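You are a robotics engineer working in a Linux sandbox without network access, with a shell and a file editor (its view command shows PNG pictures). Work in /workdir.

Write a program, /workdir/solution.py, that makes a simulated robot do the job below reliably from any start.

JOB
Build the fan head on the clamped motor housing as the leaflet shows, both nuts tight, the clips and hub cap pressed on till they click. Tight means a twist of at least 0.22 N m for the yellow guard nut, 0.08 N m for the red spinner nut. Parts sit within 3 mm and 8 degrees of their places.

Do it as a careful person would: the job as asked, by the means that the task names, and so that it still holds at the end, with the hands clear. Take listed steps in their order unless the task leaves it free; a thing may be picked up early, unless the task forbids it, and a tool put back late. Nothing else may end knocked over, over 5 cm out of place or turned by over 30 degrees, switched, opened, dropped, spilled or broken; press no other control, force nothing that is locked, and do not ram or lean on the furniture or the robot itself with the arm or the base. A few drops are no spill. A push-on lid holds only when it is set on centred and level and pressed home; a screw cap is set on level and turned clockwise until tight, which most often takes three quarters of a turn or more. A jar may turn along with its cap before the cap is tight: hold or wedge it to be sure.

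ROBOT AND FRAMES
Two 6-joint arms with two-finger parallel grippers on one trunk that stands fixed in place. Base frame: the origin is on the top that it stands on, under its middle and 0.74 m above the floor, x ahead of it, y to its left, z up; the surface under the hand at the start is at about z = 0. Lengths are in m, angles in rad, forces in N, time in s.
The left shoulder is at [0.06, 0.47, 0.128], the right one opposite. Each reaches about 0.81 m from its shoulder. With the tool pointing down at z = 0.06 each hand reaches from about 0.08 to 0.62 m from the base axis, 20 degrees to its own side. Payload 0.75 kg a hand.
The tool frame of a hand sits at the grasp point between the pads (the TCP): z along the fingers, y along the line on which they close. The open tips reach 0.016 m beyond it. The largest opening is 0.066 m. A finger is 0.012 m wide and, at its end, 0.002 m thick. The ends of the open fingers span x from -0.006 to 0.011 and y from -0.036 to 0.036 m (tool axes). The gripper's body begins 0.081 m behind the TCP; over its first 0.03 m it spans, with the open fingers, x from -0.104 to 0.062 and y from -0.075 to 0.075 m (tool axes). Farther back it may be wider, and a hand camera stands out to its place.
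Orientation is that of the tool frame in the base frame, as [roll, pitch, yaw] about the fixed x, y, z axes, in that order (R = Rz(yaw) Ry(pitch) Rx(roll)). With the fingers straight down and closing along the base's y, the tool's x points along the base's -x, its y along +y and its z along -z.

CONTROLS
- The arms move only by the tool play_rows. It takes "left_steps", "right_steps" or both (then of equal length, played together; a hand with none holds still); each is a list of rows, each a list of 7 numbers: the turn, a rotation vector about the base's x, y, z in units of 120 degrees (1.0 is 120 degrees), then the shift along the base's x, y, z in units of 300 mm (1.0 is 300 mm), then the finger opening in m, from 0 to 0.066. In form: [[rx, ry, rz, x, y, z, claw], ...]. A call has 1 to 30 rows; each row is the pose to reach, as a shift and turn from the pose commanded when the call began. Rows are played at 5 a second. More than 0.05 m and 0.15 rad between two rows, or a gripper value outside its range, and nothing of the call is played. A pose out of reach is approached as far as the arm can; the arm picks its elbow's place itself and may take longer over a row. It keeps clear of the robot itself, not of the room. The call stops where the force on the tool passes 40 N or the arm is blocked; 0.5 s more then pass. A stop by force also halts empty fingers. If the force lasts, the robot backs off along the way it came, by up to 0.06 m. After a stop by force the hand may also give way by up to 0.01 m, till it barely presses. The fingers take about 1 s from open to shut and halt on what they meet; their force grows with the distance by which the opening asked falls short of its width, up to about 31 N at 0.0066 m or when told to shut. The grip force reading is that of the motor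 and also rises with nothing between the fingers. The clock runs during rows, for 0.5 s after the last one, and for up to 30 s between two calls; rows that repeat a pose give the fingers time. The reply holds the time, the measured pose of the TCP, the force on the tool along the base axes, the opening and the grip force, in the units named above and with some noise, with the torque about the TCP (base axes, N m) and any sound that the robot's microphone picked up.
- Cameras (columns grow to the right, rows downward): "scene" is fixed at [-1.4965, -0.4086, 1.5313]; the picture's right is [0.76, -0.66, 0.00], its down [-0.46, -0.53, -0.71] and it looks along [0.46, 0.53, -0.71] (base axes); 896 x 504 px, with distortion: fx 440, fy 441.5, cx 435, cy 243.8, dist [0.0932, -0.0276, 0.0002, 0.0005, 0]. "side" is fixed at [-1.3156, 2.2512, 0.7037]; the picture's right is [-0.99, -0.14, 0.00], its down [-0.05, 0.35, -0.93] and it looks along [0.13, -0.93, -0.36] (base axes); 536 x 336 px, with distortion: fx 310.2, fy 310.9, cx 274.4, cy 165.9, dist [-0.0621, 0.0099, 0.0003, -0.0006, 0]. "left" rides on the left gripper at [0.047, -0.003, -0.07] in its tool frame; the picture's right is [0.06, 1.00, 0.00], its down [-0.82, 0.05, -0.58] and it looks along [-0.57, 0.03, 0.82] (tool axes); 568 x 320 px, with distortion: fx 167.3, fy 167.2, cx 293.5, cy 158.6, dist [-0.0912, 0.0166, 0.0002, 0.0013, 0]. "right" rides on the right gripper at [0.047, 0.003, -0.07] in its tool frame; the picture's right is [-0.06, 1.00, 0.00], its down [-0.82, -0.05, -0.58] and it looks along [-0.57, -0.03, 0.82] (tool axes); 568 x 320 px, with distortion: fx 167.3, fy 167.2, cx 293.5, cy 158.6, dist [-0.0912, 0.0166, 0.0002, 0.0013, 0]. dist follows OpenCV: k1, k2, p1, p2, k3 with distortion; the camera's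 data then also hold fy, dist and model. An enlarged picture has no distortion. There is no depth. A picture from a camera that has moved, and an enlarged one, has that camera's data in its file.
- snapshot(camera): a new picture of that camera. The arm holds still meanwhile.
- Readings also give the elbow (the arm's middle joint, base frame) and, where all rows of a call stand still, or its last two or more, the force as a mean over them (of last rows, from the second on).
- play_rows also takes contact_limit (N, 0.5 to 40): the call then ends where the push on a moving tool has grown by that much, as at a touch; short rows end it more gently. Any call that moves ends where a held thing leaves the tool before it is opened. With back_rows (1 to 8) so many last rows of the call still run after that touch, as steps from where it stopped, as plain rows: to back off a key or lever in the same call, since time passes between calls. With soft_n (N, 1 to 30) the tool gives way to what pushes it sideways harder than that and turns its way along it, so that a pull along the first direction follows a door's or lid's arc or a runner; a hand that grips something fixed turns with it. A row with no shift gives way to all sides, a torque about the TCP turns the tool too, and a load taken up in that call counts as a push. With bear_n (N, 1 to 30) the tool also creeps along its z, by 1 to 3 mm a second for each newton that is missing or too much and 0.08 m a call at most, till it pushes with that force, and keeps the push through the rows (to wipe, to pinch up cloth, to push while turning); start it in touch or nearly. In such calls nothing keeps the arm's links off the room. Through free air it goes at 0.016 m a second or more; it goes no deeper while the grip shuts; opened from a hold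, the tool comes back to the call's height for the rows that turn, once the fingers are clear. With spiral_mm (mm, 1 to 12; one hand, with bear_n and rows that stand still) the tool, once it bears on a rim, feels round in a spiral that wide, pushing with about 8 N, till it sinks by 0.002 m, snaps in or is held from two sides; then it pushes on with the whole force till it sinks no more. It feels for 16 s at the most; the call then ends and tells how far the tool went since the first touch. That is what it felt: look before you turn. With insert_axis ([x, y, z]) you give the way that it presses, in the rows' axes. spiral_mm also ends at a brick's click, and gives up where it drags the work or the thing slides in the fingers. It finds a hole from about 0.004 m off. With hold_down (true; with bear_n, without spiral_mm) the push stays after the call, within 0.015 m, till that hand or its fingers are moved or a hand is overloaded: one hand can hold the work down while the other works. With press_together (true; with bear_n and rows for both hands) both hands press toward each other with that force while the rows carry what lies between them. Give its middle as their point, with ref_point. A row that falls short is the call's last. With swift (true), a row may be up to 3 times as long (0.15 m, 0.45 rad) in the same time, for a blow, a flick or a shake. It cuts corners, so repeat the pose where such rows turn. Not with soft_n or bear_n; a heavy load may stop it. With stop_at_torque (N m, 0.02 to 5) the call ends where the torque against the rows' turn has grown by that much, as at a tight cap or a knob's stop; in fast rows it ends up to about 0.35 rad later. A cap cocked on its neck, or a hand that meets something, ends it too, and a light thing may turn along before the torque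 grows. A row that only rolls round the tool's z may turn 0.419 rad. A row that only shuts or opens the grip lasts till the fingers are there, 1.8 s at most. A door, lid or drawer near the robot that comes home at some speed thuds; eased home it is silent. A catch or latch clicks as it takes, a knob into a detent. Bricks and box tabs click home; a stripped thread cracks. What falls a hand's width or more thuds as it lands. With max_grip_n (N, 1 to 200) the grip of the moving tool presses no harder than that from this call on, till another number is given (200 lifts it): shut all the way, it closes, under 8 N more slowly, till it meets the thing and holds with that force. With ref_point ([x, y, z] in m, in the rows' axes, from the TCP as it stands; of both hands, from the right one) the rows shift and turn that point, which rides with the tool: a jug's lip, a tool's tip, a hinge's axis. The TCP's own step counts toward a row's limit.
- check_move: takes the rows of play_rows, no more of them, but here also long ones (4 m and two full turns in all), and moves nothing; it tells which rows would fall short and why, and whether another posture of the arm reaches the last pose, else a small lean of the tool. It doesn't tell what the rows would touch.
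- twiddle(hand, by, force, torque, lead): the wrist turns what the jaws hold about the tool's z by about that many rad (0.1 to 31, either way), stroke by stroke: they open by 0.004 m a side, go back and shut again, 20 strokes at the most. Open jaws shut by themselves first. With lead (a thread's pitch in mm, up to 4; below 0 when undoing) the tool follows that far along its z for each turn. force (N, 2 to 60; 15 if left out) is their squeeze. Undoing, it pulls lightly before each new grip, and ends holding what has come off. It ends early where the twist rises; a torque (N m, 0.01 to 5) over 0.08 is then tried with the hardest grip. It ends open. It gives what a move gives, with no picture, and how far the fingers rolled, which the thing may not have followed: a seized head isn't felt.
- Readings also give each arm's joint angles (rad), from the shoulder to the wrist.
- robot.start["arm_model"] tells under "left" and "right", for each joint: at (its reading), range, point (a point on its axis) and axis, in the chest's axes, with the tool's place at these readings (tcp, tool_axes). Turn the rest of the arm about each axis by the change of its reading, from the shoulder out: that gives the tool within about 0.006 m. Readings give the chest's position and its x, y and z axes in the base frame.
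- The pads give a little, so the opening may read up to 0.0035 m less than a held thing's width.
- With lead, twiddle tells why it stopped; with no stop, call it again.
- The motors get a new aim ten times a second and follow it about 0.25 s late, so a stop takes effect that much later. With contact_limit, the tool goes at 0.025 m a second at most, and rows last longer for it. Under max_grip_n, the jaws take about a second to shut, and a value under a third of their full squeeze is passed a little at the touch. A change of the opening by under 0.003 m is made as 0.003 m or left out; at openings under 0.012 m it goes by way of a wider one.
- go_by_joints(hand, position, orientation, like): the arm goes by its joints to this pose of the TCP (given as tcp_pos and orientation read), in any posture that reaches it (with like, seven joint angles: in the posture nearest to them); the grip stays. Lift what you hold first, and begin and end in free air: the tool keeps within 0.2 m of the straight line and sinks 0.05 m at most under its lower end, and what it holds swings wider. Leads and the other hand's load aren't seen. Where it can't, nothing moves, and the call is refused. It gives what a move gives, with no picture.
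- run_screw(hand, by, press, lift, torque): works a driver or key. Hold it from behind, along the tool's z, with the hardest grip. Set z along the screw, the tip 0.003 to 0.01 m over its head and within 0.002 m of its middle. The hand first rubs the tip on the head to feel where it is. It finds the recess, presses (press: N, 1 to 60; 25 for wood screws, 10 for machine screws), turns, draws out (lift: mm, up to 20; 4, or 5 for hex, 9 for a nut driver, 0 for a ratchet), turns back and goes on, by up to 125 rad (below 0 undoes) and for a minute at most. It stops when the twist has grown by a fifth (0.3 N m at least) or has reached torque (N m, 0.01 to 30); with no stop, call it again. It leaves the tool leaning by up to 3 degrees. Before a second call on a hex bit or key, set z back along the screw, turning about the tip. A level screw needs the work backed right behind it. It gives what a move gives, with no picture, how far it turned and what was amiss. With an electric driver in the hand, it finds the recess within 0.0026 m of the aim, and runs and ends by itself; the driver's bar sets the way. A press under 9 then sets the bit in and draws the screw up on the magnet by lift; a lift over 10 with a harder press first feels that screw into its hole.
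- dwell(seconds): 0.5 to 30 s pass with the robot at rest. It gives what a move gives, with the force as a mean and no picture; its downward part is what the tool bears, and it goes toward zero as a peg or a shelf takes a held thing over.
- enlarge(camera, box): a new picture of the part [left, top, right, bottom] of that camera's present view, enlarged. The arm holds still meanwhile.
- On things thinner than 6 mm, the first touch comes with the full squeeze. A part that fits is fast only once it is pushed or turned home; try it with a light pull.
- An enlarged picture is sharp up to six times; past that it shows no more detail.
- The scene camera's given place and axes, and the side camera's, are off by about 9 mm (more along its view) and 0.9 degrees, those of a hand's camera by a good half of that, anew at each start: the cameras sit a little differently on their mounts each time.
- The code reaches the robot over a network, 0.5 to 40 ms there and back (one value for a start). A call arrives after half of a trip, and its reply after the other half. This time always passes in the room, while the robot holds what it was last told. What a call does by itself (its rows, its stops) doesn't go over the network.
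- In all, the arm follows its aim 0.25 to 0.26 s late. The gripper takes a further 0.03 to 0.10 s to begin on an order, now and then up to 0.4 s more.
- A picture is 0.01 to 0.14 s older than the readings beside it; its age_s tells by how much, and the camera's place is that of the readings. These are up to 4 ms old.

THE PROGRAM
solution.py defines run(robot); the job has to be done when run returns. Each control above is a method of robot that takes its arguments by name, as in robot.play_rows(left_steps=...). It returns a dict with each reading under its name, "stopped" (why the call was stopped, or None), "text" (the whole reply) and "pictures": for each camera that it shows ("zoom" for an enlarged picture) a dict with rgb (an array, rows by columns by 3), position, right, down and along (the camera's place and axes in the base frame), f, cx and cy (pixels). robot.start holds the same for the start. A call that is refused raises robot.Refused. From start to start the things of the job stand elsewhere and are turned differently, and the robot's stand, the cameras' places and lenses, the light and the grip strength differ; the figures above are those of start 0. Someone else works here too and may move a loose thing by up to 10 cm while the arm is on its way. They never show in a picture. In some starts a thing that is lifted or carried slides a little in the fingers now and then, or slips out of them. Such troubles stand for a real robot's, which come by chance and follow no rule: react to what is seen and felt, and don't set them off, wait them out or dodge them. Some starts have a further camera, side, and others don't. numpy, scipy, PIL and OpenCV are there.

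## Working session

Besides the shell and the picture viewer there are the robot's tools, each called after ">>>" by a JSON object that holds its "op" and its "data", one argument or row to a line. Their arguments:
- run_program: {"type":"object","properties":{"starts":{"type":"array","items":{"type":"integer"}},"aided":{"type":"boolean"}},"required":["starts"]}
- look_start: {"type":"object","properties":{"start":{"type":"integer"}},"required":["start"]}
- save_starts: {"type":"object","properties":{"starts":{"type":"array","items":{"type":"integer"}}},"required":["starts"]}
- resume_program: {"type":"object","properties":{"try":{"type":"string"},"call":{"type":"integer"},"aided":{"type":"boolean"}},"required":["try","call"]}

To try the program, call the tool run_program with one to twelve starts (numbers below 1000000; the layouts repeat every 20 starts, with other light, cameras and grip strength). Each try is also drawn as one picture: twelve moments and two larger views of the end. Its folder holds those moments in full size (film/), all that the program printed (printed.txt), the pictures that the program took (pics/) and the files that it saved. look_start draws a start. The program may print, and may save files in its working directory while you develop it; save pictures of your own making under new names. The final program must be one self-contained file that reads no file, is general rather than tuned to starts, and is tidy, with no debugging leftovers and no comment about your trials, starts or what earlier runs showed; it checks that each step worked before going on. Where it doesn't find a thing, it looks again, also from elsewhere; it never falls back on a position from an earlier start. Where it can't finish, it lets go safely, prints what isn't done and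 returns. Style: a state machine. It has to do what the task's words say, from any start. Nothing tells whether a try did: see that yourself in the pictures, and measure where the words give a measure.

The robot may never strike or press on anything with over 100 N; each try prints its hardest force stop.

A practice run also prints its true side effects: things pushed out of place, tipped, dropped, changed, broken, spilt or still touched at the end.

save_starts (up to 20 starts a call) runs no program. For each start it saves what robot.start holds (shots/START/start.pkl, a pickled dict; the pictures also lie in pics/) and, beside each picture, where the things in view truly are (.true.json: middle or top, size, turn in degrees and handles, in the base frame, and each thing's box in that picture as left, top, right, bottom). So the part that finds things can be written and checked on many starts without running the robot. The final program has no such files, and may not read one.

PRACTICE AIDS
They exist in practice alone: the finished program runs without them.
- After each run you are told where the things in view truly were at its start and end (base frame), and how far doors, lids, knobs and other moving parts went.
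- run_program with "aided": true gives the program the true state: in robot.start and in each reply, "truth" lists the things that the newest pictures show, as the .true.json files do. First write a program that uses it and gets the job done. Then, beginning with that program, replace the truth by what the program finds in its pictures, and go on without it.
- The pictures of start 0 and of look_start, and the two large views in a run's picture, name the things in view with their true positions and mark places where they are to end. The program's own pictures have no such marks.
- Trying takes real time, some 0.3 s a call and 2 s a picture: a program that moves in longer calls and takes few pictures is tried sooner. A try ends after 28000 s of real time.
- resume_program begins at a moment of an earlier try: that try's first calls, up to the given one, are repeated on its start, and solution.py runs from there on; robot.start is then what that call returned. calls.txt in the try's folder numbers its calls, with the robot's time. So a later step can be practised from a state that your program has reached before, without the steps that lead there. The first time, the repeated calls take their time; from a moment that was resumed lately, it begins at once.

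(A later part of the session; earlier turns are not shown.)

```bash
cd /workdir; cat src/a_base.py src/b_shapes.py
```

```text
import functools
import itertools
import math
import operator

import cv2
import numpy as np

UP = np.array([0.0, 0.0, 1.0])
JOINTS = [0, 1, 3, 4, 5, 6]
EDGE_NOISE = 0.8    # px
RATING = operator.itemgetter(0)


# ---------------------------------------------------------------- poses

def turn(vector):
    return cv2.Rodrigues(np.asarray(vector, float))[0]


def turn_vector(matrix):
    return cv2.Rodrigues(np.ascontiguousarray(matrix))[0].ravel()


def pose(position=(0, 0, 0), rotation=None):
    result = np.eye(4)
    result[:3, 3] = position
    if rotation is not None:
        result[:3, :3] = rotation
    return result


def level_pose(x, y, z, yaw=0.0):
    return pose((x, y, z), turn(UP * yaw))


def inverse(frame):
    back = frame[:3, :3].T
    return pose(-back @ frame[:3, 3], back)


def apply(frame, points):
    return np.asarray(points, float) @ frame[:3, :3].T + frame[:3, 3]


def nudged(frame, step):
    """The frame after a step (shift, turn) given in its own axes."""
    return frame @ pose(step[:3], turn(step[3:]))


def step_between(first, second):
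    relative = inverse(first) @ second
    return np.r_[relative[:3, 3], turn_vector(relative[:3, :3])]


def cross_matrix(v):
    return np.array([[0, -v[2], v[1]], [v[2], 0, -v[0]], [-v[1], v[0], 0]])


def carry_step(frame):
    """Matrix that restates a small step, given in a frame's own axes, in its parent's axes."""
    result = np.zeros((6, 6))
    result[:3, :3] = result[3:, 3:] = frame[:3, :3]
    result[:3, 3:] = cross_matrix(frame[:3, 3]) @ frame[:3, :3]
    return result


def yaw_of(frame):
    return math.atan2(frame[1, 0], frame[0, 0])


def wrap(angle, period=2 * math.pi):
    return (angle + period / 2) % period - period / 2


def heading(angle):
    return np.array([math.cos(angle), math.sin(angle), 0.0])


def length(vector):
    return float(np.linalg.norm(vector))


def box_distance(*beyond):
    """Distance from a box, given by how far points lie beyond its faces along each axis."""
    return np.sqrt(sum(np.maximum(axis, 0) ** 2 for axis in beyond)) + np.minimum(functools.reduce(np.maximum, beyond), 0)


def pointing_down(yaw):
    """Tool axes with the fingers straight down and the camera looking towards `yaw`."""
    return turn(UP * yaw) @ np.diag([-1.0, 1.0, -1.0])


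def camera_pose(picture):
    axes = np.array([picture['right'], picture['down'], picture['along']]).T
    return pose(picture['position'], turn(turn_vector(axes)))


def tool_reading(reply, side):
    roll, pitch, yaw = reply[side + '_orientation']
    axes = turn([0, 0, yaw]) @ turn([0, pitch, 0]) @ turn([roll, 0, 0])
    return pose(reply[side + '_tcp_pos'], axes)


class Chain:
    """Kinematics of one arm."""

    def __init__(self, start, side):
        model = start['arm_model'][side]
        chest = np.array(start['chest position'])
        self.at = np.array(model['at'])[JOINTS]
        self.limits = np.array(model['range'])[JOINTS]
        self.points = np.array(model['point'])[JOINTS] + chest
        axes = np.array(model['axis'])[JOINTS]
        self.axes = axes / np.linalg.norm(axes, axis=1)[:, None]
        self.tool = pose(np.array(model['tcp']) + chest, turn(turn_vector(np.array(model['tool_axes']).T)))
        self.shoulder = self.points[1]

    def forward(self, angles):
        """Tool pose, its Jacobian (base axes, about the TCP) and the joints' places."""
        rotation, shift = np.eye(3), np.zeros(3)
        axes, points = np.empty((6, 3)), np.empty((6, 3))
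        for i in range(6):
            axes[i] = rotation @ self.axes[i]
            points[i] = rotation @ self.points[i] + shift
            rotation = rotation @ turn(self.axes[i] * (angles[i] - self.at[i]))
            shift = points[i] - rotation @ self.points[i]
        tool = pose(shift, rotation) @ self.tool
        arms = tool[:3, 3] - points
        sweeps = axes[:, [1, 2, 0]] * arms[:, [2, 0, 1]] - axes[:, [2, 0, 1]] * arms[:, [1, 2, 0]]
        return tool, np.vstack([sweeps.T, axes.T]), points

    def solve(self, tool, angles):
        """Joint angles near `angles` that give the tool pose, or None."""
        angles = np.array(angles, float)
        for _ in range(40):
            now, jacobian, _ = self.forward(angles)
            miss = np.r_[tool[:3, 3] - now[:3, 3], turn_vector(tool[:3, :3] @ now[:3, :3].T)]
            if np.abs(miss).max() < 2e-5:
                return angles
            step = np.linalg.solve(jacobian.T @ jacobian + 1e-6 * np.eye(6), jacobian.T @ miss)
            angles += step * min(1.0, 0.4 / np.abs(step).max())
        return None


class View:
    """One picture of a hand camera, with the motor angles at which it was taken."""

    def __init__(self, picture, calibration=None, angles=None, opening=None):
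        self.rgb = np.asarray(picture['rgb'], np.float32)
        self.height, self.width = self.rgb.shape[:2]
        self.focal = np.array([picture['f'], picture.get('fy', picture['f'])])
        self.centre = np.array([picture['cx'], picture['cy']])
        self.dist = picture.get('dist')
        self.calibration, self.angles, self.opening = calibration, angles, opening
        self.maps = {}

    @property
    def camera(self):
        return self.calibration.tool(self.angles) @ self.calibration.mount

    def project(self, points):
        """Pixels of points given in the camera's axes."""
        flat = points[..., :2] / np.maximum(points[..., 2:], 1e-3)
        if self.dist is not None:
            k1, k2, p1, p2, _ = self.dist
            a, b = flat[..., 0], flat[..., 1]
            r2 = a * a + b * b
            gain = 1 + k1 * r2 + k2 * r2 * r2
            flat = np.stack([a * gain + 2 * p1 * a * b + p2 * (r2 + 2 * a * a),
                             b * gain + p1 * (r2 + 2 * b * b) + 2 * p2 * a * b], -1)
        return flat * self.focal + self.centre

    def rays(self, pixels):
        """Directions, in the camera's axes, of the given pixels."""
        pixels = np.asarray(pixels, float)
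        flat = (pixels - self.centre) / self.focal
        ones = np.ones(flat.shape[:-1] + (1,))
        for _ in range(0 if self.dist is None else 12):
            flat = flat + (pixels - self.project(np.concatenate([flat, ones], -1))) / self.focal
        return np.concatenate([flat, ones], -1)

    def inside(self, pixels, margin=0.0):
        u, v = pixels[..., 0], pixels[..., 1]
        return (u >= margin) & (v >= margin) & (u <= self.width - 1 - margin) & (v <= self.height - 1 - margin)

    def sample(self, pixels, image=None):
        pixels = np.clip(pixels, -1e4, 1e4).astype(np.float32)
        return cv2.remap(self.rgb if image is None else image, pixels[..., 0], pixels[..., 1],
                         cv2.INTER_LINEAR, borderMode=cv2.BORDER_REPLICATE)

    def smoothed(self, kind, blur=1.0):
        if kind not in self.maps:
            self.maps[kind] = colour_map(cv2.GaussianBlur(self.rgb, (0, 0), 0.7), kind).astype(np.float32)
        return cv2.GaussianBlur(self.maps[kind], (0, 0), 0.6 * blur)

# ---------------------------------------------------------------- shapes
# Each shape draws, in its own frame (origin under its middle, z up), the edges that an eye sees of it.
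# An edge's kind names what its inner side has more of than its outer side; 'any' contrast will do for some.

class Outline:
    def __init__(self, eye):
        self.eye = eye
        self.pieces = []

    def add(self, points, along, outward, kind, seen=True):
        size = points.shape
        self.pieces.append((points, np.broadcast_to(along, size), np.broadcast_to(outward, size),
                            np.full(size[0], kind, object), np.broadcast_to(seen, size[0])))

    def ring(self, radius, z, kind, half=None, at=(0.0, 0.0), count=40, hole=False, where=None):
        """A level circle; `half` keeps only its 'near' or its 'far' side."""
        angles = (np.arange(count) + 0.5) * 2 * math.pi / count
        radial = np.c_[np.cos(angles), np.sin(angles), np.zeros(count)]
        points = radial * radius + [at[0], at[1], z]
        sight = self.eye - points
        facing = np.sum(sight * radial, 1) / np.linalg.norm(sight, axis=1)
        seen = {None: True, 'near': facing > 0.08, 'far': facing < -0.01}[half]
        if where is not None:
            seen = seen & where(angles)
        self.add(points, np.cross(UP, radial), -radial if hole else radial, kind, seen)

    def line(self, first, second, outward, kind, count=8, seen=True):
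        first, second = np.array(first, float), np.array(second, float)
        share = (np.arange(count)[:, None] + 0.5) / count
        self.add(first + share * (second - first), (second - first) / length(second - first), outward, kind, seen)

    def flanks(self, radius, low, high, kind, at=(0.0, 0.0), count=6):
        """The two side edges of an upright cylinder."""
        away = self.eye[:2] - at
        spread = math.acos(min(1.0, radius / max(length(away), 1e-6)))
        steep = length(away) - radius > 0.15 * abs(self.eye[2] - high)
        for side in (-1, 1):
            radial = heading(math.atan2(away[1], away[0]) + side * spread)
            foot = radial * radius + [at[0], at[1], 0]
            self.line(foot + UP * low, foot + UP * high, radial, kind, count, steep)

    def drum(self, radius, height, kind, bevel=0.0):
        """The silhouette of a standing cylinder with a bevelled top edge."""
        self.ring(radius, height - bevel, kind, 'far')
        self.ring(radius, 0.0, kind, 'near')
        self.flanks(radius, 0.001, height - bevel - 0.001, kind)

    def arrays(self):
        return [np.concatenate(column) for column in zip(*self.pieces)]


def around(count, distance, angle, radius, low, high):
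    """Upright cylinders, evenly spaced on a circle."""
    return [(*heading(angle + 2 * math.pi * i / count)[:2] * distance, radius, low, high) for i in range(count)]


def behind_cylinders(cylinders, eye, points, margin=0.0):
    """Which points lie behind one of the upright cylinders; all in the cylinders' frame."""
    hidden = np.zeros(len(points), bool)
    sight = eye - points
    rise = np.where(np.abs(sight[:, 2]) < 1e-6, 1e-6, sight[:, 2])
    for x, y, radius, low, high in cylinders:
        ends = (np.array([[low - margin], [high + margin]]) - points[:, 2]) / rise
        first, last = np.maximum(ends.min(0), 0), np.minimum(ends.max(0), 1)
        offset = points[:, :2] - [x, y]
        nearest = -np.sum(offset * sight[:, :2], 1) / (np.sum(sight[:, :2] ** 2, 1) + 1e-12)
        gap = offset + np.clip(nearest, first, last)[:, None] * sight[:, :2]
        hidden |= (first < last) & (np.linalg.norm(gap, axis=1) < radius + margin)
    return hidden


def behind_block(faces, eye, points, margin=0.0):
    """Which points lie behind a convex block, whose faces are given as outward normal and distance."""
    faces = np.array(faces, float)
    pace = (points - eye) @ faces[:, :3].T + 1e-12
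    meets = (faces[:, 3] + margin - faces[:, :3] @ eye) / pace
    return np.where(pace < 0, meets, 0).max(1) < np.where(pace > 0, meets, 1).min(1)


class Cue:
    """What gives a shape away from afar: a colour at some height, in rings (inner, outer, weight) round its middle."""

    def __init__(self, kind, height, *rings):
        self.kind, self.height, self.rings = kind, height, rings

    def stencil(self, x, y):
        radius = np.hypot(x, y)
        return [((inner <= radius) & (radius < outer), weight) for inner, outer, weight in self.rings]


class StripCue(Cue):
    """The same for a straight edge across x: the rings are strips, and the ends count, too."""

    def __init__(self, kind, half, *strips):
        super().__init__(kind, 0.0, *strips)
        self.half = half

    def stencil(self, x, y):
        areas = [((near <= x) & (x < far) & (np.abs(y) < self.half), weight) for near, far, weight in self.rings]
        return areas + [((0 <= x) & (x < 0.02) & (np.abs(y - side * (self.half + 0.025)) < 0.015), -0.3) for side in (-1, 1)]


class Hold:
    """How a part is gripped: its width there, how low the finger tips may go, and how high they touch it."""

    def __init__(self, width, floor, depth, spare=0.012, out=0.0, sag=0.008):
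        self.width, self.floor, self.depth = width, floor, depth
        self.out, self.sag = out, sag       # how far off its middle it is gripped, and how far it may then droop
        self.opening = min(width + spare, 0.066)


class Fit:
    """How a part goes on its base. `z`, `out` and `yaw` give its seat there, to within `play`. The other heights are
    above that seat: it is lowered from `clear`, meets its mate at `mouth`, and comes to `rest` before it is fastened."""

    def __init__(self, z, mouth, clear=0.0, rest=0.0, out=0.0, yaw=0.0, play=0.0007, thread=None, snaps=False):
        self.z, self.out, self.yaw, self.play = z, out, yaw, play
        self.mouth, self.clear, self.rest = mouth, max(mouth, clear), rest
        self.thread, self.snaps = thread, snaps


class Thread:
    """A nut's pitch, and the twists as the wrist reads them: that end its run, that will do, and that is aimed at."""

    def __init__(self, pitch, snug, enough, aim):
        self.pitch, self.snug, self.enough, self.aim = pitch, snug, enough, aim


class Shape:
    period = None   # turn about z after which it looks the same; None if it is round
    solids = ()     # upright cylinders (x, y, radius, low, high) that hide its own edges
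    bulk = ()       # upright cylinders that enclose it
    keyed = None    # turn about z after which it fits its seat again; None if it fits at any turn
    fit = None
    rough = 0.00015     # how far its true edges stray from the drawn ones
    sure = 0.65         # the share of its edges that has to fit for it to be known by them
    tilts = (0.0, 0.22, 0.45, 0.7)      # at which it may come to rest after a fall
    fallen_cue = property(operator.attrgetter('cue'))

    def turns(self, step=0.36):
        """Turns about z that stand for all the ways it can look."""
        count = math.ceil((self.period or 0) / step) or 1
        return [(self.period or 0) * (i - count // 2) / count for i in range(count)]

    def attitudes(self):
        for tilt in self.tilts:
            for way in np.linspace(0, 2 * math.pi, 1 + int(22 * math.sin(tilt)), endpoint=False):
                for spin in self.turns(0.3 if tilt < 1 else 1.6):
                    yield turn(UP * way) @ turn([0, tilt, 0]) @ turn(UP * spin)

    def hide(self, eye, points, margin=0.0):
        """Which of the points, given in its frame, lie behind it."""
        return behind_cylinders(self.solids or self.bulk, eye, points, margin)

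    def distance(self, points):
        """How far each of the points, given in its frame, is from it."""
        x, y, radius, low, high = np.array(self.bulk).T[:, :, None]
        aside = np.sqrt((points[:, 0] - x) ** 2 + (points[:, 1] - y) ** 2) - radius
        return box_distance(aside, np.maximum(points[:, 2] - high, low - points[:, 2])).min(0)


class Housing(Shape):
< truncated lines 359-394 >
...around(4, pin_ring, math.pi / 4, 0.011, 0.026, tab_z)
            + around(4, pin_ring, math.pi / 4, pin_radius, tab_z, pin_top))
    hold = Hold(rim_out - rim_in, 0.0205, 0.009, out=(rim_in + rim_out) / 2, sag=0.12)
    fit = Fit(0.070, 0.0157, clear=0.0555)

    def hide(self, eye, points, margin=0.0):
        """The plate hides what lies under it, but for its hole."""
        share = (self.plate_z - points[:, 2:]) / (eye[2] - points[:, 2:] + 1e-12)
        crossing = points + share * (eye - points)
        return ((share[:, 0] > 0) & (np.hypot(crossing[:, 0], crossing[:, 1]) < self.plate + margin)
                & (np.abs(crossing[:, :2]).max(1) > self.hole - margin))

    def draw(self, out):
        def between_tabs(angles):
            return np.abs(wrap(angles - math.pi / 4, math.pi / 2)) > 0.14
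        out.ring(self.rim_out, self.rim_z, 'white', 'far', count=96, where=between_tabs)
        out.ring(self.rim_out, self.rim_z, 'white', 'near', count=64, where=between_tabs)
        out.ring(self.rim_in, self.rim_z, 'white', count=64, hole=True)
        for quarter in range(4):
            normal, side = heading(quarter * math.pi / 2), heading((quarter + 1) * math.pi / 2)
            middle = normal * self.hole + UP * self.plate_z
            out.line(middle - side * 0.018, middle + side * 0.018, -normal, 'white', 8)
            radial, across = heading((quarter + 0.5) * math.pi / 2), heading((quarter + 1.5) * math.pi / 2)
            root, end = radial * (self.rim_out + 0.003) + UP * self.tab_z, radial * self.tab_end + UP * self.tab_z
            out.line(end - across * 0.007, end + across * 0.007, radial, 'white', 4)
            for sign in (-1, 1):
                edge = sign * across * self.tab_half
                out.line(root + edge, end + edge - radial * 0.001, sign * across, 'white', 5)


class FrontGuard(Shape):
    name = 'white front guard'
    period = keyed = math.pi / 2
    rim_out, rim_z, rim_low = 0.0966, 0.0059, 0.0053
    eye_ring, eye_out, eye_in, eye_z = 0.107, 0.009, 0.0036, 0.0036
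    boss, boss_low, boss_edge, top = 0.0168, 0.040, 0.049, 0.051
    size, sure = 0.117, 0.78
    cue = Cue('pale', 0.02, (0, 0.025, 0.3), (0.026, 0.094, 1.0), (0.106, 0.125, -1.3))
    solids = ((0, 0, 0.085, 0.008, 0.022), (0, 0, 0.06, 0.022, 0.036), (0, 0, 0.0165, 0.042, 0.050))
    bulk = ([(0, 0, rim_out, 0, 0.012), (0, 0, 0.093, 0, 0.022), (0, 0, 0.084, 0, 0.030), (0, 0, 0.068, 0, 0.037),
             (0, 0, 0.045, 0, boss_low), (0, 0, boss, 0, top)] + around(4, eye_ring, math.pi / 4, eye_out, 0, eye_z))
    hold = Hold(2 * boss, 0.0425, 0.006)
    fit = Fit(0.031, 0.013, clear=0.031)

    def draw(self, out):
        def between_eyes(angles):
            return np.abs(wrap(angles - math.pi / 4, math.pi / 2)) > 0.1
        out.ring(self.rim_out, self.rim_z, 'white', 'far', count=80, where=between_eyes)
        out.ring(self.rim_out, self.rim_low, 'white', 'near', count=80, where=between_eyes)
        out.ring(self.boss, self.boss_edge, 'white', 'near', count=32)
        for quarter in range(4):
            angle = (quarter + 0.5) * math.pi / 2
            at = heading(angle)[:2] * self.eye_ring
            out.ring(self.eye_out, self.eye_z, 'white', at=at, count=16, where=lambda a: np.cos(a - angle) > -0.6)
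            out.ring(self.eye_in, self.eye_z, 'white', at=at, count=10, hole=True)


class Pin(Shape):
    """A pin of the rear guard in an eye of the front guard; its origin is on the eye, and its x points outward."""
    name = 'guard pin'
    period = 2 * math.pi
    size, top, tab_end, tab_half, tab_top, tab_low = 0.01, 0.0094, 0.009, 0.0091, -0.0048, -0.0078
    eye_in, eye_out, eye_low, rough = 0.0038, 0.009, -0.004, 0.00025
    solids = ((0, 0, 0.0026, 0.0003, top), (0, 0, 0.0084, -0.0035, -0.0005))
    fit = Fit(0.035, 0.0, out=RearGuard.pin_ring, play=0.0018)

    def draw(self, out):
        out.ring(self.eye_out, 0.0, 'any', count=36, where=lambda a: np.cos(a) > -0.6)
        out.ring(self.eye_out, self.eye_low, 'any', 'near', count=36, where=lambda a: np.cos(a) > -0.6)
        out.ring(self.eye_in, 0.0, 'white', count=14, hole=True)
        x, y = self.tab_end, self.tab_half
        z = self.tab_low if out.eye[0] > x else self.tab_top
        out.line((x, -0.007, z), (x, 0.007, z), (1, 0, 0), 'any', 10)
        for side in (-1, 1):
            z = self.tab_low if side * out.eye[1] > y else self.tab_top
            out.line((-0.002, side * y, z), (0.007, side * y, z), (0, side, 0), 'any', 6)


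class Motor(Shape):
    name = 'fan motor'
    period = keyed = math.pi
    radius, flat, body_top, bevel, foot, foot_inset = 0.014, 0.0111, 0.0371, 0.001, 0.0051, 0.0002
    collar, collar_top = 0.008, 0.0472
    shaft, top = 0.003, 0.077
    size, tilts = 0.014, (0.0, 0.3, math.pi / 2)
    cue = Cue('brass', 0.044, (0, 0.008, 1), (0.013, 0.022, -1))
    fallen_cue = Cue('grey', 0.019, (0, 0.013, 1), (0.026, 0.036, -1))
    solids = ((0, 0, 0.0072, 0.039, 0.0465), (0, 0, 0.0025, 0.047, 0.077), (0, 0, 0.0102, 0.001, 0.035))
    bulk = [(0, 0, radius, 0, top)]     # wide all the way up, lest the shaft pass between the points of a hull
    hold = Hold(2 * collar, 0.0395, 0.007)
    fit = Fit(0.0485, 0.0372, yaw=math.pi / 2)

    def draw(self, out):
        out.ring(self.collar, self.collar_top, 'any', count=28)
        out.ring(self.collar, self.body_top, 'brass', 'near', count=24)
        out.flanks(self.collar, self.body_top + 0.001, self.collar_top - 0.001, 'any', count=5)
        out.flanks(self.shaft, self.collar_top + 0.001, self.collar_top + 0.014, 'any', count=8)
        self.section(out, 0.0, self.body_top - self.bevel, 'any', None)
        self.section(out, 0.0, self.foot, 'dark', 'near', hole=True)
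        self.section(out, self.foot_inset, 0.0, 'dark', 'near')
        if out.eye[2] < self.collar_top + 0.6 * length(out.eye[:2]):
            self.side_view(out)

    def side_view(self, out):
        across = np.cross(UP, out.eye) / length(out.eye[:2])
        y = np.clip(across[1] * self.radius, -self.flat, self.flat)
        corner = np.array([math.copysign(math.sqrt(self.radius ** 2 - y ** 2), across[0]), y, 0])
        for side in (-1, 1):
            out.line(side * corner + UP * 0.001, side * corner + UP * (self.body_top - 0.002), side * across, 'any', 16)
        out.flanks(self.shaft, self.collar_top + 0.015, self.top - 0.001, 'any', count=8)

    def section(self, out, inset, z, kind, half, hole=False):
        """The outline of the body: a circle with two flats."""
        out.ring(self.radius - inset, z, kind, half, count=48, hole=hole, where=lambda a: np.abs(np.sin(a)) < 0.74)
        for side in (-1, 1):
            y = side * (self.flat - inset)
            out.line((-0.0075, y, z), (0.0075, y, z), (0, -side if hole else side, 0), kind, 10,
                     half is None or side * (out.eye[1] - y) > 0.01)


class GuardNut(Shape):
    name = 'yellow guard nut'
    radius, bore, top, bevel, crown = 0.0263, 0.0195, 0.0121, 0.0007, 0.0255
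    size, rough = radius, 0.0003
    cue = Cue('yellow', 0.008, (0, 0.012, -0.5), (0.018, 0.027, 1), (0.033, 0.042, -0.5))
    bulk = [(0, 0, radius, 0, top)]
    hold = Hold(2 * radius, 0.0045, 0.007, spare=0.014)
    fit = Fit(0.0738, 0.0119, clear=0.0517, rest=0.008, thread=Thread(0.0025, 0.15, 0.3, 0.42))

    def draw(self, out):
        out.drum(self.radius, self.top, 'yellow', self.bevel)
        out.ring(self.bore, self.top, 'yellow', 'near', hole=True, where=lambda a: self.sees_through(out.eye, a, 1))
        out.ring(self.bore, 0.0, 'yellow', 'far', hole=True, where=lambda a: self.sees_through(out.eye, a, 0))
        out.ring(self.bore, self.top, 'bright', 'far', hole=True)

    def sees_through(self, eye, angles, level):
        points = np.c_[np.cos(angles) * self.bore, np.sin(angles) * self.bore, np.full(len(angles), level * self.top)]
        sight = eye - points
        other = points + sight * (1 - 2 * level) * self.top / sight[:, 2:]
        return np.linalg.norm(other[:, :2], axis=1) < self.bore - 0.001


class Rotor(Shape):
    name = 'teal rotor'
    period = 2 * math.pi / 3
    hub, bore, top, bevel = 0.0159, 0.00315, 0.01936, 0.00165
    blade = np.array([[17.5, 12.6, 10.1], [29.4, 24.0, 10.5], [42.8, 38.2, 10.0], [52.9, 42.1, 9.4], [64.1, 38.3, 8.1],
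                      [73.6, 26.1, 6.7], [77.3, 8.7, 5.2], [73.3, -7.5, 3.6], [65.2, -17.0, 2.7], [54.6, -21.6, 2.3],
                      [39.5, -20.6, 1.9], [18.7, -12.4, 1.8]]) / 1000
    size = 0.079
    cue = Cue('teal', 0.008, (0, 0.016, 0.5), (0.035, 0.072, 1.0), (0.083, 0.1, -1.5))
    solids = ((0, 0, 0.0135, 0.001, 0.018),)
    bulk = [(0, 0, hub, 0, top)] + around(3, 0.05, 0.2, 0.032, 0, 0.0105)
    hold = Hold(2 * hub, 0.0120, 0.0065)
    fit = Fit(0.0472, 0.0298)

    def draw(self, out):
        out.ring(self.bore, self.top, 'bright', hole=True, count=24)
        out.ring(self.hub, self.top - self.bevel, 'bright', 'near', count=32)
        for third in range(3):
            corners = self.blade @ turn(UP * third * self.period).T
            for first, second in zip(corners, corners[1:]):
                out.line(first, second, np.cross(UP, second - first) / length(second - first), 'teal', 3)


class SpinnerNut(Shape):
    name = 'red spinner nut'
    radius, top, bevel = 0.0121, 0.015, 0.0034
    size, rough = radius, 0.0004
    cue = Cue('red', 0.009, (0, 0.011, 1), (0.018, 0.027, -1))
    bulk = [(0, 0, radius, 0, top)]
    hold = Hold(2 * radius, 0.0035, 0.008)
    fit = Fit(0.0203, 0.0095, rest=0.0053, thread=Thread(0.00125, 0.08, 0.13, 0.2))

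    def draw(self, out):
        out.drum(self.radius, self.top, 'red', self.bevel)


class Clip(Shape):
    name = 'blue guard clip'
    radius, top, bevel, crown = 0.00745, 0.014, 0.0015, 0.006
    size = radius
    cue = Cue('blue', 0.008, (0, 0.007, 1), (0.014, 0.022, -1))
    bulk = [(0, 0, radius, 0, top)]
    hold = Hold(2 * radius, 0.004, 0.008)
    fit = Fit(0.0, 0.009, rest=0.002, play=0.0018, snaps=True)

    def draw(self, out):
        out.drum(self.radius, self.top, 'blue', self.bevel)
        out.ring(self.radius, self.top - self.bevel, 'any', count=24)
        out.ring(self.crown, self.top, 'any', count=20)


class HubCap(Shape):
    name = 'teal hub cap'
    radius, top, bevel = 0.0214, 0.0144, 0.0015
    badge_in, badge_out, badge_z = 0.0109, 0.0140, 0.0144
    size = radius
    cue = Cue('teal', 0.009, (0, 0.02, 1), (0.028, 0.04, -2))
    bulk = [(0, 0, radius, 0, top)]
    hold = Hold(2 * radius, 0.004, 0.008)
    fit = Fit(0.0402, 0.0108, rest=0.0018, snaps=True)

    def draw(self, out):
        out.drum(self.radius, self.top, 'teal', self.bevel)
        out.ring(self.badge_in, self.badge_z, 'teal', count=24)
        out.ring(self.badge_out, self.badge_z, 'teal', count=24, hole=True)


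class Leaflet(Shape):
    """The card leans back along its x; its origin is the middle of its foot."""
    name = 'leaflet'
    period = 0.6
    half, top, slant, prop = 0.21, 0.265, 0.45, 0.193
    size, rough, sure = 0.25, 0.001, 0.82
    cue = StripCue('pale', half, (0.002, 0.07, 1), (-0.04, -0.002, -1))

    def draw(self, out):
        crest = np.array([self.top * math.tan(self.slant), 0, self.top])
        left = np.array([0, self.half, 0])
        out.line(-left, left, -crest, 'white', 40)
        out.line(crest - left, crest + left, crest, 'white', 16)
        for side in (-1, 1):
            out.line(side * left, side * left + crest * 0.25, side * left, 'white', 10)
            out.line(side * left + crest * 0.25, side * left + crest, side * left, 'white', 10)

    def hide(self, eye, points, margin=0.0):
        faces = [(-math.cos(self.slant), 0, math.sin(self.slant), 0), (1, 0, 0, self.prop),
                 (0, 1, 0, self.half), (0, -1, 0, self.half), (0, 0, 1, self.top)]
        return behind_block(faces, eye, points, margin)

    def distance(self, points):
        x, y, z = points.T
        before = z * math.sin(self.slant) - x * math.cos(self.slant)
        return box_distance(np.maximum(before, x - self.prop), np.abs(y) - self.half, z - self.top)


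class Stand(Shape):
    """The robot's own mast and the feet of its arms."""
    size = top = 0.6
    bulk = [(0, 0, 0.016, 0, top), (0, 0, 0.036, 0, 0.1), (0, 0, 0.053, 0, 0.045), (0.06, 0.47, 0.07, 0, 0.15), (0.06, -0.47, 0.07, 0, 0.15)]


class Fingers(Shape):
    """The two finger ends, in the tool's frame."""
    name = 'fingers'
    period = math.pi
    tip, near, far, gap, thickness = 0.016, 0.0087, -0.0010, -0.00016, 0.002
    middle = (near + far) / 2
    back_x, back_y, outer_x, outer_y = -0.362, 0.101, 0.198, 0.442     # slopes of the edges away from the tip

    def __init__(self, opening):
        self.opening = opening

    def draw(self, out):
        for side in (-1, 1):
            inner = side * (self.opening / 2 + self.gap)
            near, far = np.array([self.near, inner, self.tip]), np.array([self.far, inner, self.tip])
            corner = near + [0, side * self.thickness, 0]
            back = np.array([self.back_x, side * self.back_y, -1])
            outer = np.array([self.outer_x, side * self.outer_y, -1])
            out.line(near - [0.001, 0, 0], far + [0.001, 0, 0], UP, 'dark', 8)
            out.line(far + back * 0.002, far + back * 0.030, (-1, 0, 0), 'dark', 14)
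            out.line(corner + outer * 0.001, corner + outer * 0.022, (0, side, 0), 'dark', 14)

    def hide(self, eye, points, margin=0.0006):
        hidden = np.zeros(len(points), bool)
        half = self.opening / 2
        for side in (-1, 1):
            finger = np.array([(0, 0, 1, 0), (-1, 0, -self.back_x, -self.far), (1, 0, self.outer_x, self.near),
                               (0, -side, -self.back_y, -half), (0, side, self.outer_y, half + self.thickness)])
            finger[:, 3] += finger[:, 2] * self.tip
            carriage = [(1, 0, 0, 0.021), (0, 0, 1, -0.034), (0, -side, 0, -half - 0.012)]
            hidden |= behind_block(finger, eye, points, margin) | behind_block(carriage, eye, points, margin)
        return hidden

    def hull(self):
        """Points all over the fingers, the gripper's body and the wrist."""
        points = []
        for rise in (0, 0.004, 0.008, 0.013, 0.019, 0.026, 0.034, 0.044, 0.056, 0.07, 0.085):
            for x in np.linspace(self.far + self.back_x * rise, self.near + self.outer_x * rise, 3):
                for y in (0, min(self.thickness + self.outer_y * rise, 0.075 - self.opening / 2)):
                    points += [(x, side * (self.opening / 2 + y), self.tip - rise) for side in (-1, 1)]
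        points += [(x, y, z) for x in np.linspace(-0.104, 0.062, 10) for y in np.linspace(-0.075, 0.075, 9)
                   for z in (-0.081, -0.125) if z > -0.1 or x in (-0.104, 0.062) or abs(y) == 0.075]
        points += [(x, y, -0.062) for x in (0.035, 0.066) for y in (-0.022, 0.022)]
        points += [(x, y, -0.21) for x in (-0.045, 0.045) for y in (-0.045, 0.045)]
        return np.array(points)
```

```bash
cd /workdir; sed -n 160,205p src/b_shapes.py; cat src/c_fit.py src/d_world.py
```

```text
        return box_distance(aside, np.maximum(points[:, 2] - high, low - points[:, 2])).min(0)


class Housing(Shape):
    name = 'motor housing'
    period = math.pi
    board_x, board_y, board_z = 0.0596, 0.0697, 0.0133
    radius, shoulder = 0.0356, 0.0688
    bore, neck, top = 0.0153, 0.0188, 0.0857
    size = 0.085
    cue = Cue('pale', shoulder, (0, 0.034, 1), (0.048, 0.062, -1))
    solids = ([(0, 0, 0.034, 0.045, 0.071), (0, 0, 0.032, 0.015, 0.045), (0, 0, 0.0185, 0.073, 0.086), (0.040, 0, 0.018, 0.030, 0.058)]
              + [(x, y, 0.013, 0.015, 0.042) for x in (-0.01, 0.01) for y in (-0.044, 0.044)])
    bulk = [(0, 0, radius, 0, 0.072), (0, 0, neck, 0, top), (0.036, 0, 0.02, 0.028, 0.06)]
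    clamp = (0.018, 0.057, 0.042)

    def distance(self, points):
        boxes = [box_distance(*(np.abs(points) - half).T) for half in ((self.board_x, self.board_y, self.board_z), self.clamp)]
        return np.min([*boxes, super().distance(points)], 0)

    def draw(self, out):
        x, y, z = self.board_x, self.board_y, self.board_z
        for side in (-1, 1):
            out.line((side * x, -y, z), (side * x, y, z), (side, 0, 0), 'bright', 20)
            out.line((-x, side * y, z), (x, side * y, z), (0, side, 0), 'bright', 20)
        out.ring(self.radius, self.shoulder, 'white', 'far', count=56, where=lambda a: np.cos(a) < 0.85)
        out.ring(self.radius, self.shoulder, 'white', 'near', count=40, where=lambda a: np.cos(a) < 0.85)
        out.ring(self.bore, self.top, 'white', hole=True, count=32)


class RearGuard(Shape):
    name = 'grey rear guard'
    period = keyed = math.pi / 2
    plate, plate_z, hole = 0.041, 0.0036, 0.0206
    rim_in, rim_out, rim_z = 0.0922, 0.0966, 0.0307
    tab_end, tab_half, tab_z = 0.1159, 0.0089, 0.0302
    pin_ring, pin_radius, pin_top, top = 0.107, 0.003, 0.044, 0.044
    size, sure = 0.118, 0.78
    cue = Cue('pale', 0.02, (0, 0.016, -0.3), (0.026, 0.098, 1.6), (0.106, 0.125, -1.3))
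    bulk = ([(0, 0, rim_out, 0, rim_z)] + around(4, pin_ring, math.pi / 4, 0.011, 0.026, tab_z)
            + around(4, pin_ring, math.pi / 4, pin_radius, tab_z, pin_top))
    hold = Hold(rim_out - rim_in, 0.0205, 0.009, out=(rim_in + rim_out) / 2, sag=0.12)
    fit = Fit(0.070, 0.0157, clear=0.0555)

    def hide(self, eye, points, margin=0.0):
        """The plate hides what lies under it, but for its hole."""

# ---------------------------------------------------------------- fitting shapes to pictures

def colour_map(rgb, kind):
    """Per pixel, how much there is of what an edge of this kind encloses."""
    if kind == 'any':
        return np.log(rgb + 15)
    if kind == 'white':
        return np.log(rgb[..., 2] + 25)
    if kind == 'bright':
        return np.log(rgb.sum(-1) / 3 + 20) * 1.5
    if kind == 'dark':
        return -np.log(rgb.max(-1) + 15)
    if kind == 'pale':
        return colour_map(rgb, 'grey') * np.clip((rgb.min(-1) - 50) / 35, 0, 1) * np.clip(2 - 2 * colour_map(rgb, 'teal'), 0, 1)
    red, green, blue = np.moveaxis(rgb / (rgb.sum(-1, keepdims=True) + 15), -1, 0)
    amount, low, high = {
        'blue': lambda: (blue - np.maximum(red, green), -0.05, 0.16),
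        'teal': lambda: (np.minimum(green, blue) - red, -0.08, 0.12),
        'red': lambda: (red - green - 1.5 * np.abs(green - blue), 0.06, 0.34),
        'grey': lambda: (blue - red, -0.19, -0.05),
        'yellow': lambda: (np.minimum(red, green) - blue, 0.11, 0.26),
        'brass': lambda: (np.minimum(red, green) - blue, 0.10, 0.24)}[kind]()
    return np.clip((amount - low) / (high - low), 0, 1)


def drop(inner, outer, kind):
    """How well two values of a colour map, on either side of an edge, suit an edge of this kind."""
    return 0.7 * np.linalg.norm(inner - outer, axis=-1) if kind == 'any' else inner - outer


class Edges:
    """The edge points of a shape that a view should show, with the shape at `frame` in the camera's axes."""

    def __init__(self, view, shape, frame, hiders=()):
        eye = inverse(frame)[:3, 3]
        outline = Outline(eye)
        shape.draw(outline)
        points, along, outward, kinds, seen = outline.arrays()
        spots = apply(frame, points)
        seen = seen & ~behind_cylinders(shape.solids, eye, points)
        self.drawn = int(seen.sum())
        seen &= spots[:, 2] > 0.4 * np.abs(spots[:, :2]).max(1)
        for hider in hiders:
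            seen &= ~hider(spots)
        self.index = np.flatnonzero(seen & view.inside(view.project(spots), 4))
        self.points, self.kinds = points[self.index], kinds[self.index]
        self.pixels = view.project(spots[self.index])
        tangent = view.project(apply(frame, self.points + along[self.index] * 1e-4)) - self.pixels
        normal = tangent[:, ::-1] * [1, -1] / (np.linalg.norm(tangent, axis=1)[:, None] + 1e-12)
        outer = view.project(apply(frame, self.points + outward[self.index] * 1e-4)) - self.pixels
        self.normals = normal * np.where(np.sum(normal * outer, 1) < 0, -1, 1)[:, None]
        self.motion = np.stack([view.project(apply(nudged(frame, step * 1e-4), self.points)) - self.pixels
                                for step in np.eye(6)], -1) / 1e-4
        self.slopes = np.einsum('ij,ijk->ik', self.normals, self.motion)

    def __len__(self):
        return len(self.index)

    def agreement(self, view, steps, blur):
        """For each candidate step of the shape, how well the picture's edges lie under the outline."""
        total = np.zeros(len(steps))
        for kind in set(self.kinds):
            mine = self.kinds == kind
            image = view.smoothed(kind, blur)
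            spots = self.pixels[mine] + np.einsum('ijk,lk->lij', self.motion[mine], steps)
            reach = self.normals[mine] * max(1.5, 1.2 * blur)
            drops = drop(view.sample(spots - reach, image), view.sample(spots + reach, image), kind)
            total += (np.tanh(drops / 0.3) * view.inside(spots)).sum(1)
        return total / len(self)

    def locate(self, view, reach):
        """Offsets along the normals at which the picture has these edges, and which were found."""
        offsets = np.arange(-reach - 4, reach + 4.01, 0.5)
        across = self.normals[:, ::-1] * [1, -1]
        spots = self.pixels[:, None] + offsets[:, None] * self.normals[:, None]
        profiles = sum(view.sample(spots + shift * across[:, None]) for shift in (-1.5, -0.5, 0.5, 1.5)) / 4
        drops = np.zeros((len(self), len(offsets) - 16))
        for kind in set(self.kinds):
            amounts = colour_map(profiles[self.kinds == kind], kind)
            drops[self.kinds == kind] = drop(amounts[:, 5:-11], amounts[:, 11:-5], kind)
        best = np.argmax(np.tanh(drops / 0.6) * np.exp(-0.35 * (offsets[8:-8] / reach) ** 2), 1)
        rows = np.arange(len(self))
        window = profiles[rows[:, None], best[:, None] + np.arange(17)]
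        contrast = window[:, 3] - window[:, 13]
        levels = np.einsum('ijk,ik->ij', window, contrast)
        slope = (levels[:, :-2] - levels[:, 2:])[:, 3:12]
        weight = np.maximum(slope - 0.5 * slope.max(1, keepdims=True), 0) + 1e-9
        found = (drops[rows, best] > 0.1) & (best > 0) & (best < drops.shape[1] - 1)
        return offsets[8 + best] + weight @ np.arange(-2, 2.01, 0.5) / weight.sum(1), found


class Sighting:
    """A shape fitted to one view: its frame in the camera's axes, and what the edges tell about it."""

    def __init__(self, view, shape, guess, spread, hiders=()):
        self.view, self.shape, self.frame = view, shape, guess
        self.share, self.count, self.drawn = 0.0, 0, 0
        self.information, self.pull = np.zeros((6, 6)), np.zeros(6)
        self.search(spread, hiders)
        self.refine(guess, np.linalg.inv(spread + 1e-12 * np.eye(6)), hiders)

    @property
    def convincing(self):
        return self.share > 0.55 and self.count >= 14

    @property
    def certain(self):
        """Good enough to tell a thing that was not known to be there."""
        return self.share > self.shape.sure and self.count > 0.4 * self.drawn

    def search(self, spread, hiders):
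        """Coarse to fine, along the few motions that shift the outline most."""
        for _ in range(6):
            edges = Edges(self.view, self.shape, self.frame, hiders)
            if len(edges) < 6:
                return
            root = np.linalg.cholesky(spread + 1e-14 * np.eye(6))
            _, sizes, modes = np.linalg.svd(edges.slopes @ root / math.sqrt(len(edges)), full_matrices=False)
            if sizes[0] < 0.8:
                return
            blur = 1.0
            while np.prod(2 * np.floor(3 * sizes / blur) + 1) > 4000:
                blur *= math.sqrt(2)
            ticks = [np.arange(-(3 * size // blur), 3 * size // blur + 1) * blur / max(size, 1e-9) for size in sizes]
            grid = np.stack(np.meshgrid(*ticks), -1).reshape(-1, 6)
            grid = grid[np.sum(grid ** 2, 1) <= 11]
            steps = grid @ modes @ root.T
            score = edges.agreement(self.view, steps, blur) - 0.004 * np.sum(grid ** 2, 1)
            self.frame = nudged(self.frame, steps[np.argmax(score)])
            if blur == 1.0:
                return
            left = root @ modes.T * np.minimum(1, 0.8 * blur / np.maximum(sizes, 1e-9))
            spread = left @ left.T

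    def refine(self, guess, stiffness, hiders):
        for reach, tolerance in ((5, 3.0), (3, 2.0), (3, 1.5), (2.5, 1.5)):
            edges = Edges(self.view, self.shape, self.frame, hiders)
            if len(edges) < 6:
                return
            offsets, found = edges.locate(self.view, reach)
            so_far, step = step_between(guess, self.frame), np.zeros(6)
            for _ in range(4):
                misses = offsets - edges.slopes @ step
                weights = found * np.maximum(1 - (misses / tolerance) ** 2, 0) ** 2
                weighted = edges.slopes.T * weights / EDGE_NOISE ** 2 * min(1.0, 60 / len(edges))
                information = weighted @ edges.slopes
                step = np.linalg.solve(information + stiffness, weighted @ offsets - stiffness @ so_far)
            self.frame = nudged(self.frame, step)
        misses = offsets - edges.slopes @ step
        good = found & (np.abs(misses) < 1.2)
        self.edges, self.offsets, self.good = edges, offsets, good
        self.count, self.share, self.drawn = int(good.sum()), float(good.mean()), edges.drawn
        self.information, self.pull = information, weighted @ misses


class Chart:
    """The bench top seen from above, for finding where a picture hints at a shape."""
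    CELL = 0.003
    X, Y = np.meshgrid(np.arange(-0.12, 0.74, CELL), np.arange(-0.62, 0.62, CELL), indexing='ij')

    def __init__(self, view, cue, height, hiders):
        spots = apply(inverse(view.camera), np.c_[self.X.ravel(), self.Y.ravel(), np.full(self.X.size, height)])
        pixels = view.project(spots)
        seen = (spots[:, 2] > 0.5 * np.abs(spots[:, :2]).max(1)) & view.inside(pixels)
        for hider in hiders:
            seen[seen] = ~hider(spots[seen])
        seen = seen.reshape(self.X.shape).astype(np.float32)
        amount = view.sample(pixels.reshape(*self.X.shape, 2), view.smoothed(cue.kind, 0.5)) * seen
        ticks = np.arange(-84, 85) * self.CELL
        self.score = np.zeros(self.X.shape)
        for area, weight in cue.stencil(*np.meshgrid(ticks, ticks, indexing='ij')):
            kernel = (area / area.sum()).astype(np.float32)
            cover, total = (cv2.filter2D(image, -1, kernel, borderType=cv2.BORDER_CONSTANT) for image in (seen, amount))
            self.score += np.where(cover > 0.5, weight * total / np.maximum(cover, 0.5), -1)

    def peaks(self, apart, least=0.22):
        """The best places, best first."""
        score = self.score.copy()
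        while score.max() > least:
            best = np.unravel_index(np.argmax(score), score.shape)
            yield self.X[best], self.Y[best]
            score[np.hypot(self.X - self.X[best], self.Y - self.Y[best]) < apart] = 0

# ---------------------------------------------------------------- what is known about arms and things

class Unknown:
    """A few numbers that the pictures are to tell, with how far off they may be at first."""

    def __init__(self, sigma):
        self.sigma = np.array(sigma, float)
        self.value = np.zeros(len(sigma))
        self.index = None


class Thing(Unknown):
    """A shape that rests near the frame `anchor`, on the bench or on the thing `base`."""

    def __init__(self, shape, anchor, base=None, shift=0.02, spin=0.2, rise=0.0002, tilt=0.001):
        super().__init__([shift, shift, rise, tilt, tilt, spin if shape.period else 1e-5])
        self.shape, self.anchor, self.base = shape, anchor, base

    @property
    def frame(self):
        own = nudged(self.anchor, self.value)
        return own if self.base is None else self.base.frame @ own

    @property
    def stack(self):
        return [self] + ([] if self.base is None else self.base.stack)

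    @property
    def position(self):
        return self.frame[:3, 3]


class Calibration(Unknown):
    """How an arm truly differs from its readings: joint offsets, camera mount, and the stand of its foot."""

    def __init__(self, start, side):
        super().__init__([0.025, 0.01, 0.01, 0.07, 0.045, 0.07] + [0.003, 0.003, 0.007, 0.005, 0.005, 0.005]
                         + [0.005, 0.005, 0.004, 0.006, 0.006])
        self.chain = Chain(start, side)
        self.drawn_mount = inverse(tool_reading(start, side)) @ camera_pose(start['pictures'][side])

    @property
    def mount(self):
        return nudged(self.drawn_mount, self.value[6:12])

    @property
    def stand(self):
        return nudged(pose(self.chain.shoulder), np.r_[self.value[12:], 0]) @ pose(-self.chain.shoulder)

    def tool(self, angles):
        return self.stand @ self.chain.forward(angles + self.value[:6])[0]

    def angles_for(self, tool, near):
        angles = self.chain.solve(inverse(self.stand) @ tool, near + self.value[:6])
        return None if angles is None else angles - self.value[:6]

    def camera(self, angles):
        """The camera's pose, and how it moves in its own axes with each of the unknowns."""
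        tool, jacobian, _ = self.chain.forward(angles + self.value[:6])
        mount = self.mount
        camera = self.stand @ tool @ mount
        back = tool[:3, :3].T
        joints = carry_step(inverse(mount)) @ np.vstack([back @ jacobian[:3], back @ jacobian[3:]])
        stand = carry_step(inverse(camera) @ pose(self.chain.shoulder))[:, :5]
        return camera, np.hstack([joints, np.eye(6), stand])


class World:
    """Weighs all sightings together to place the things and to calibrate the arms."""
    VIEW_NOISE = np.diag([0.00015] * 3 + [0.0006] * 3) ** 2
    SHAPE_NOISE = np.diag([0.0001] * 3 + [0.003] * 3) ** 2

    def __init__(self):
        self.unknowns, self.records = [], []
        self.covariance = np.zeros((0, 0))

    def admit(self, unknown):
        known, more = len(self.covariance), len(unknown.sigma)
        unknown.index = np.arange(known, known + more)
        self.unknowns.append(unknown)
        self.covariance = np.pad(self.covariance, (0, more))
        self.covariance[unknown.index, unknown.index] = unknown.sigma ** 2
        return unknown

    def doubt(self, unknown):
        return np.sqrt(self.covariance[unknown.index, unknown.index])

    def linearise(self, calibration, angles, thing):
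        """The thing's frame in the camera's axes (the tool's, if there is no thing), its slopes and its noise."""
        if thing is None:
            frame = inverse(calibration.mount)
            return frame, -carry_step(calibration.mount), calibration.index[6:12], self.SHAPE_NOISE * 0.25
        camera, slopes = calibration.camera(angles)
        back = inverse(thing.frame)
        carry = carry_step(back @ camera)
        slopes = np.hstack([-carry @ slopes, np.eye(6)] + [carry_step(back @ base.frame) for base in thing.stack[1:]])
        index = np.concatenate([unknown.index for unknown in (calibration, *thing.stack)])
        return inverse(back @ camera), slopes, index, carry @ self.VIEW_NOISE @ carry.T + self.SHAPE_NOISE

    def expect(self, view, thing):
        """Where the view should show the thing, and how uncertain that is."""
        frame, slopes, index, noise = self.linearise(view.calibration, view.angles, thing)
        return frame, slopes @ self.covariance[np.ix_(index, index)] @ slopes.T + noise

    def expect_at(self, view, frame, shift, spin):
        """The same for a new thing at `frame`, which this very view hints at to within `shift`."""
        camera, slopes = view.calibration.camera(view.angles)
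        frame = inverse(camera) @ frame
        slopes, index = carry_step(inverse(frame)) @ slopes, view.calibration.index
        spread = slopes @ self.covariance[np.ix_(index, index)] @ slopes.T + np.diag([1, 1, 0.001, 0.005, 0.005, spin]) ** 2
        across = np.linalg.svd(inverse(frame)[None, :3, 3])[2][1:] @ np.eye(3, 6)
        gain = spread @ across.T @ np.linalg.inv(across @ spread @ across.T + shift ** 2 * np.eye(2))
        spread = spread - gain @ across @ spread
        return frame, (spread + spread.T) / 2

    def record(self, sighting, thing):
        view = sighting.view
        noise = self.linearise(view.calibration, view.angles, thing)[3]
        soften = np.linalg.inv(np.eye(6) + sighting.information @ noise)
        self.records.append((view.calibration, view.angles, thing, sighting.frame,
                             soften @ sighting.information, soften @ sighting.pull))

    def discard(self):
        """Drops all that has been seen."""
        self.records = []
        self.solve()

    def solve(self):
        sigma = np.concatenate([unknown.sigma for unknown in self.unknowns])
        for attempt in range(6):
            hessian = np.diag(sigma ** -2.0)
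            gradient = -np.concatenate([unknown.value for unknown in self.unknowns]) / sigma ** 2
            for calibration, angles, thing, seen, information, pull in self.records:
                frame, slopes, index, _ = self.linearise(calibration, angles, thing)
                miss = step_between(frame, seen)
                weight = 1 / (1 + miss @ information @ miss / 40) if attempt else 1.0
                hessian[np.ix_(index, index)] += weight * slopes.T @ information @ slopes
                gradient[index] += weight * slopes.T @ (information @ miss + pull)
            self.covariance = np.linalg.inv(hessian * sigma * sigma[:, None]) * sigma * sigma[:, None]
            step = self.covariance @ gradient
            for unknown in self.unknowns:
                unknown.value += step[unknown.index]
            if attempt and np.abs(step).max() < 0.002:
                break
```

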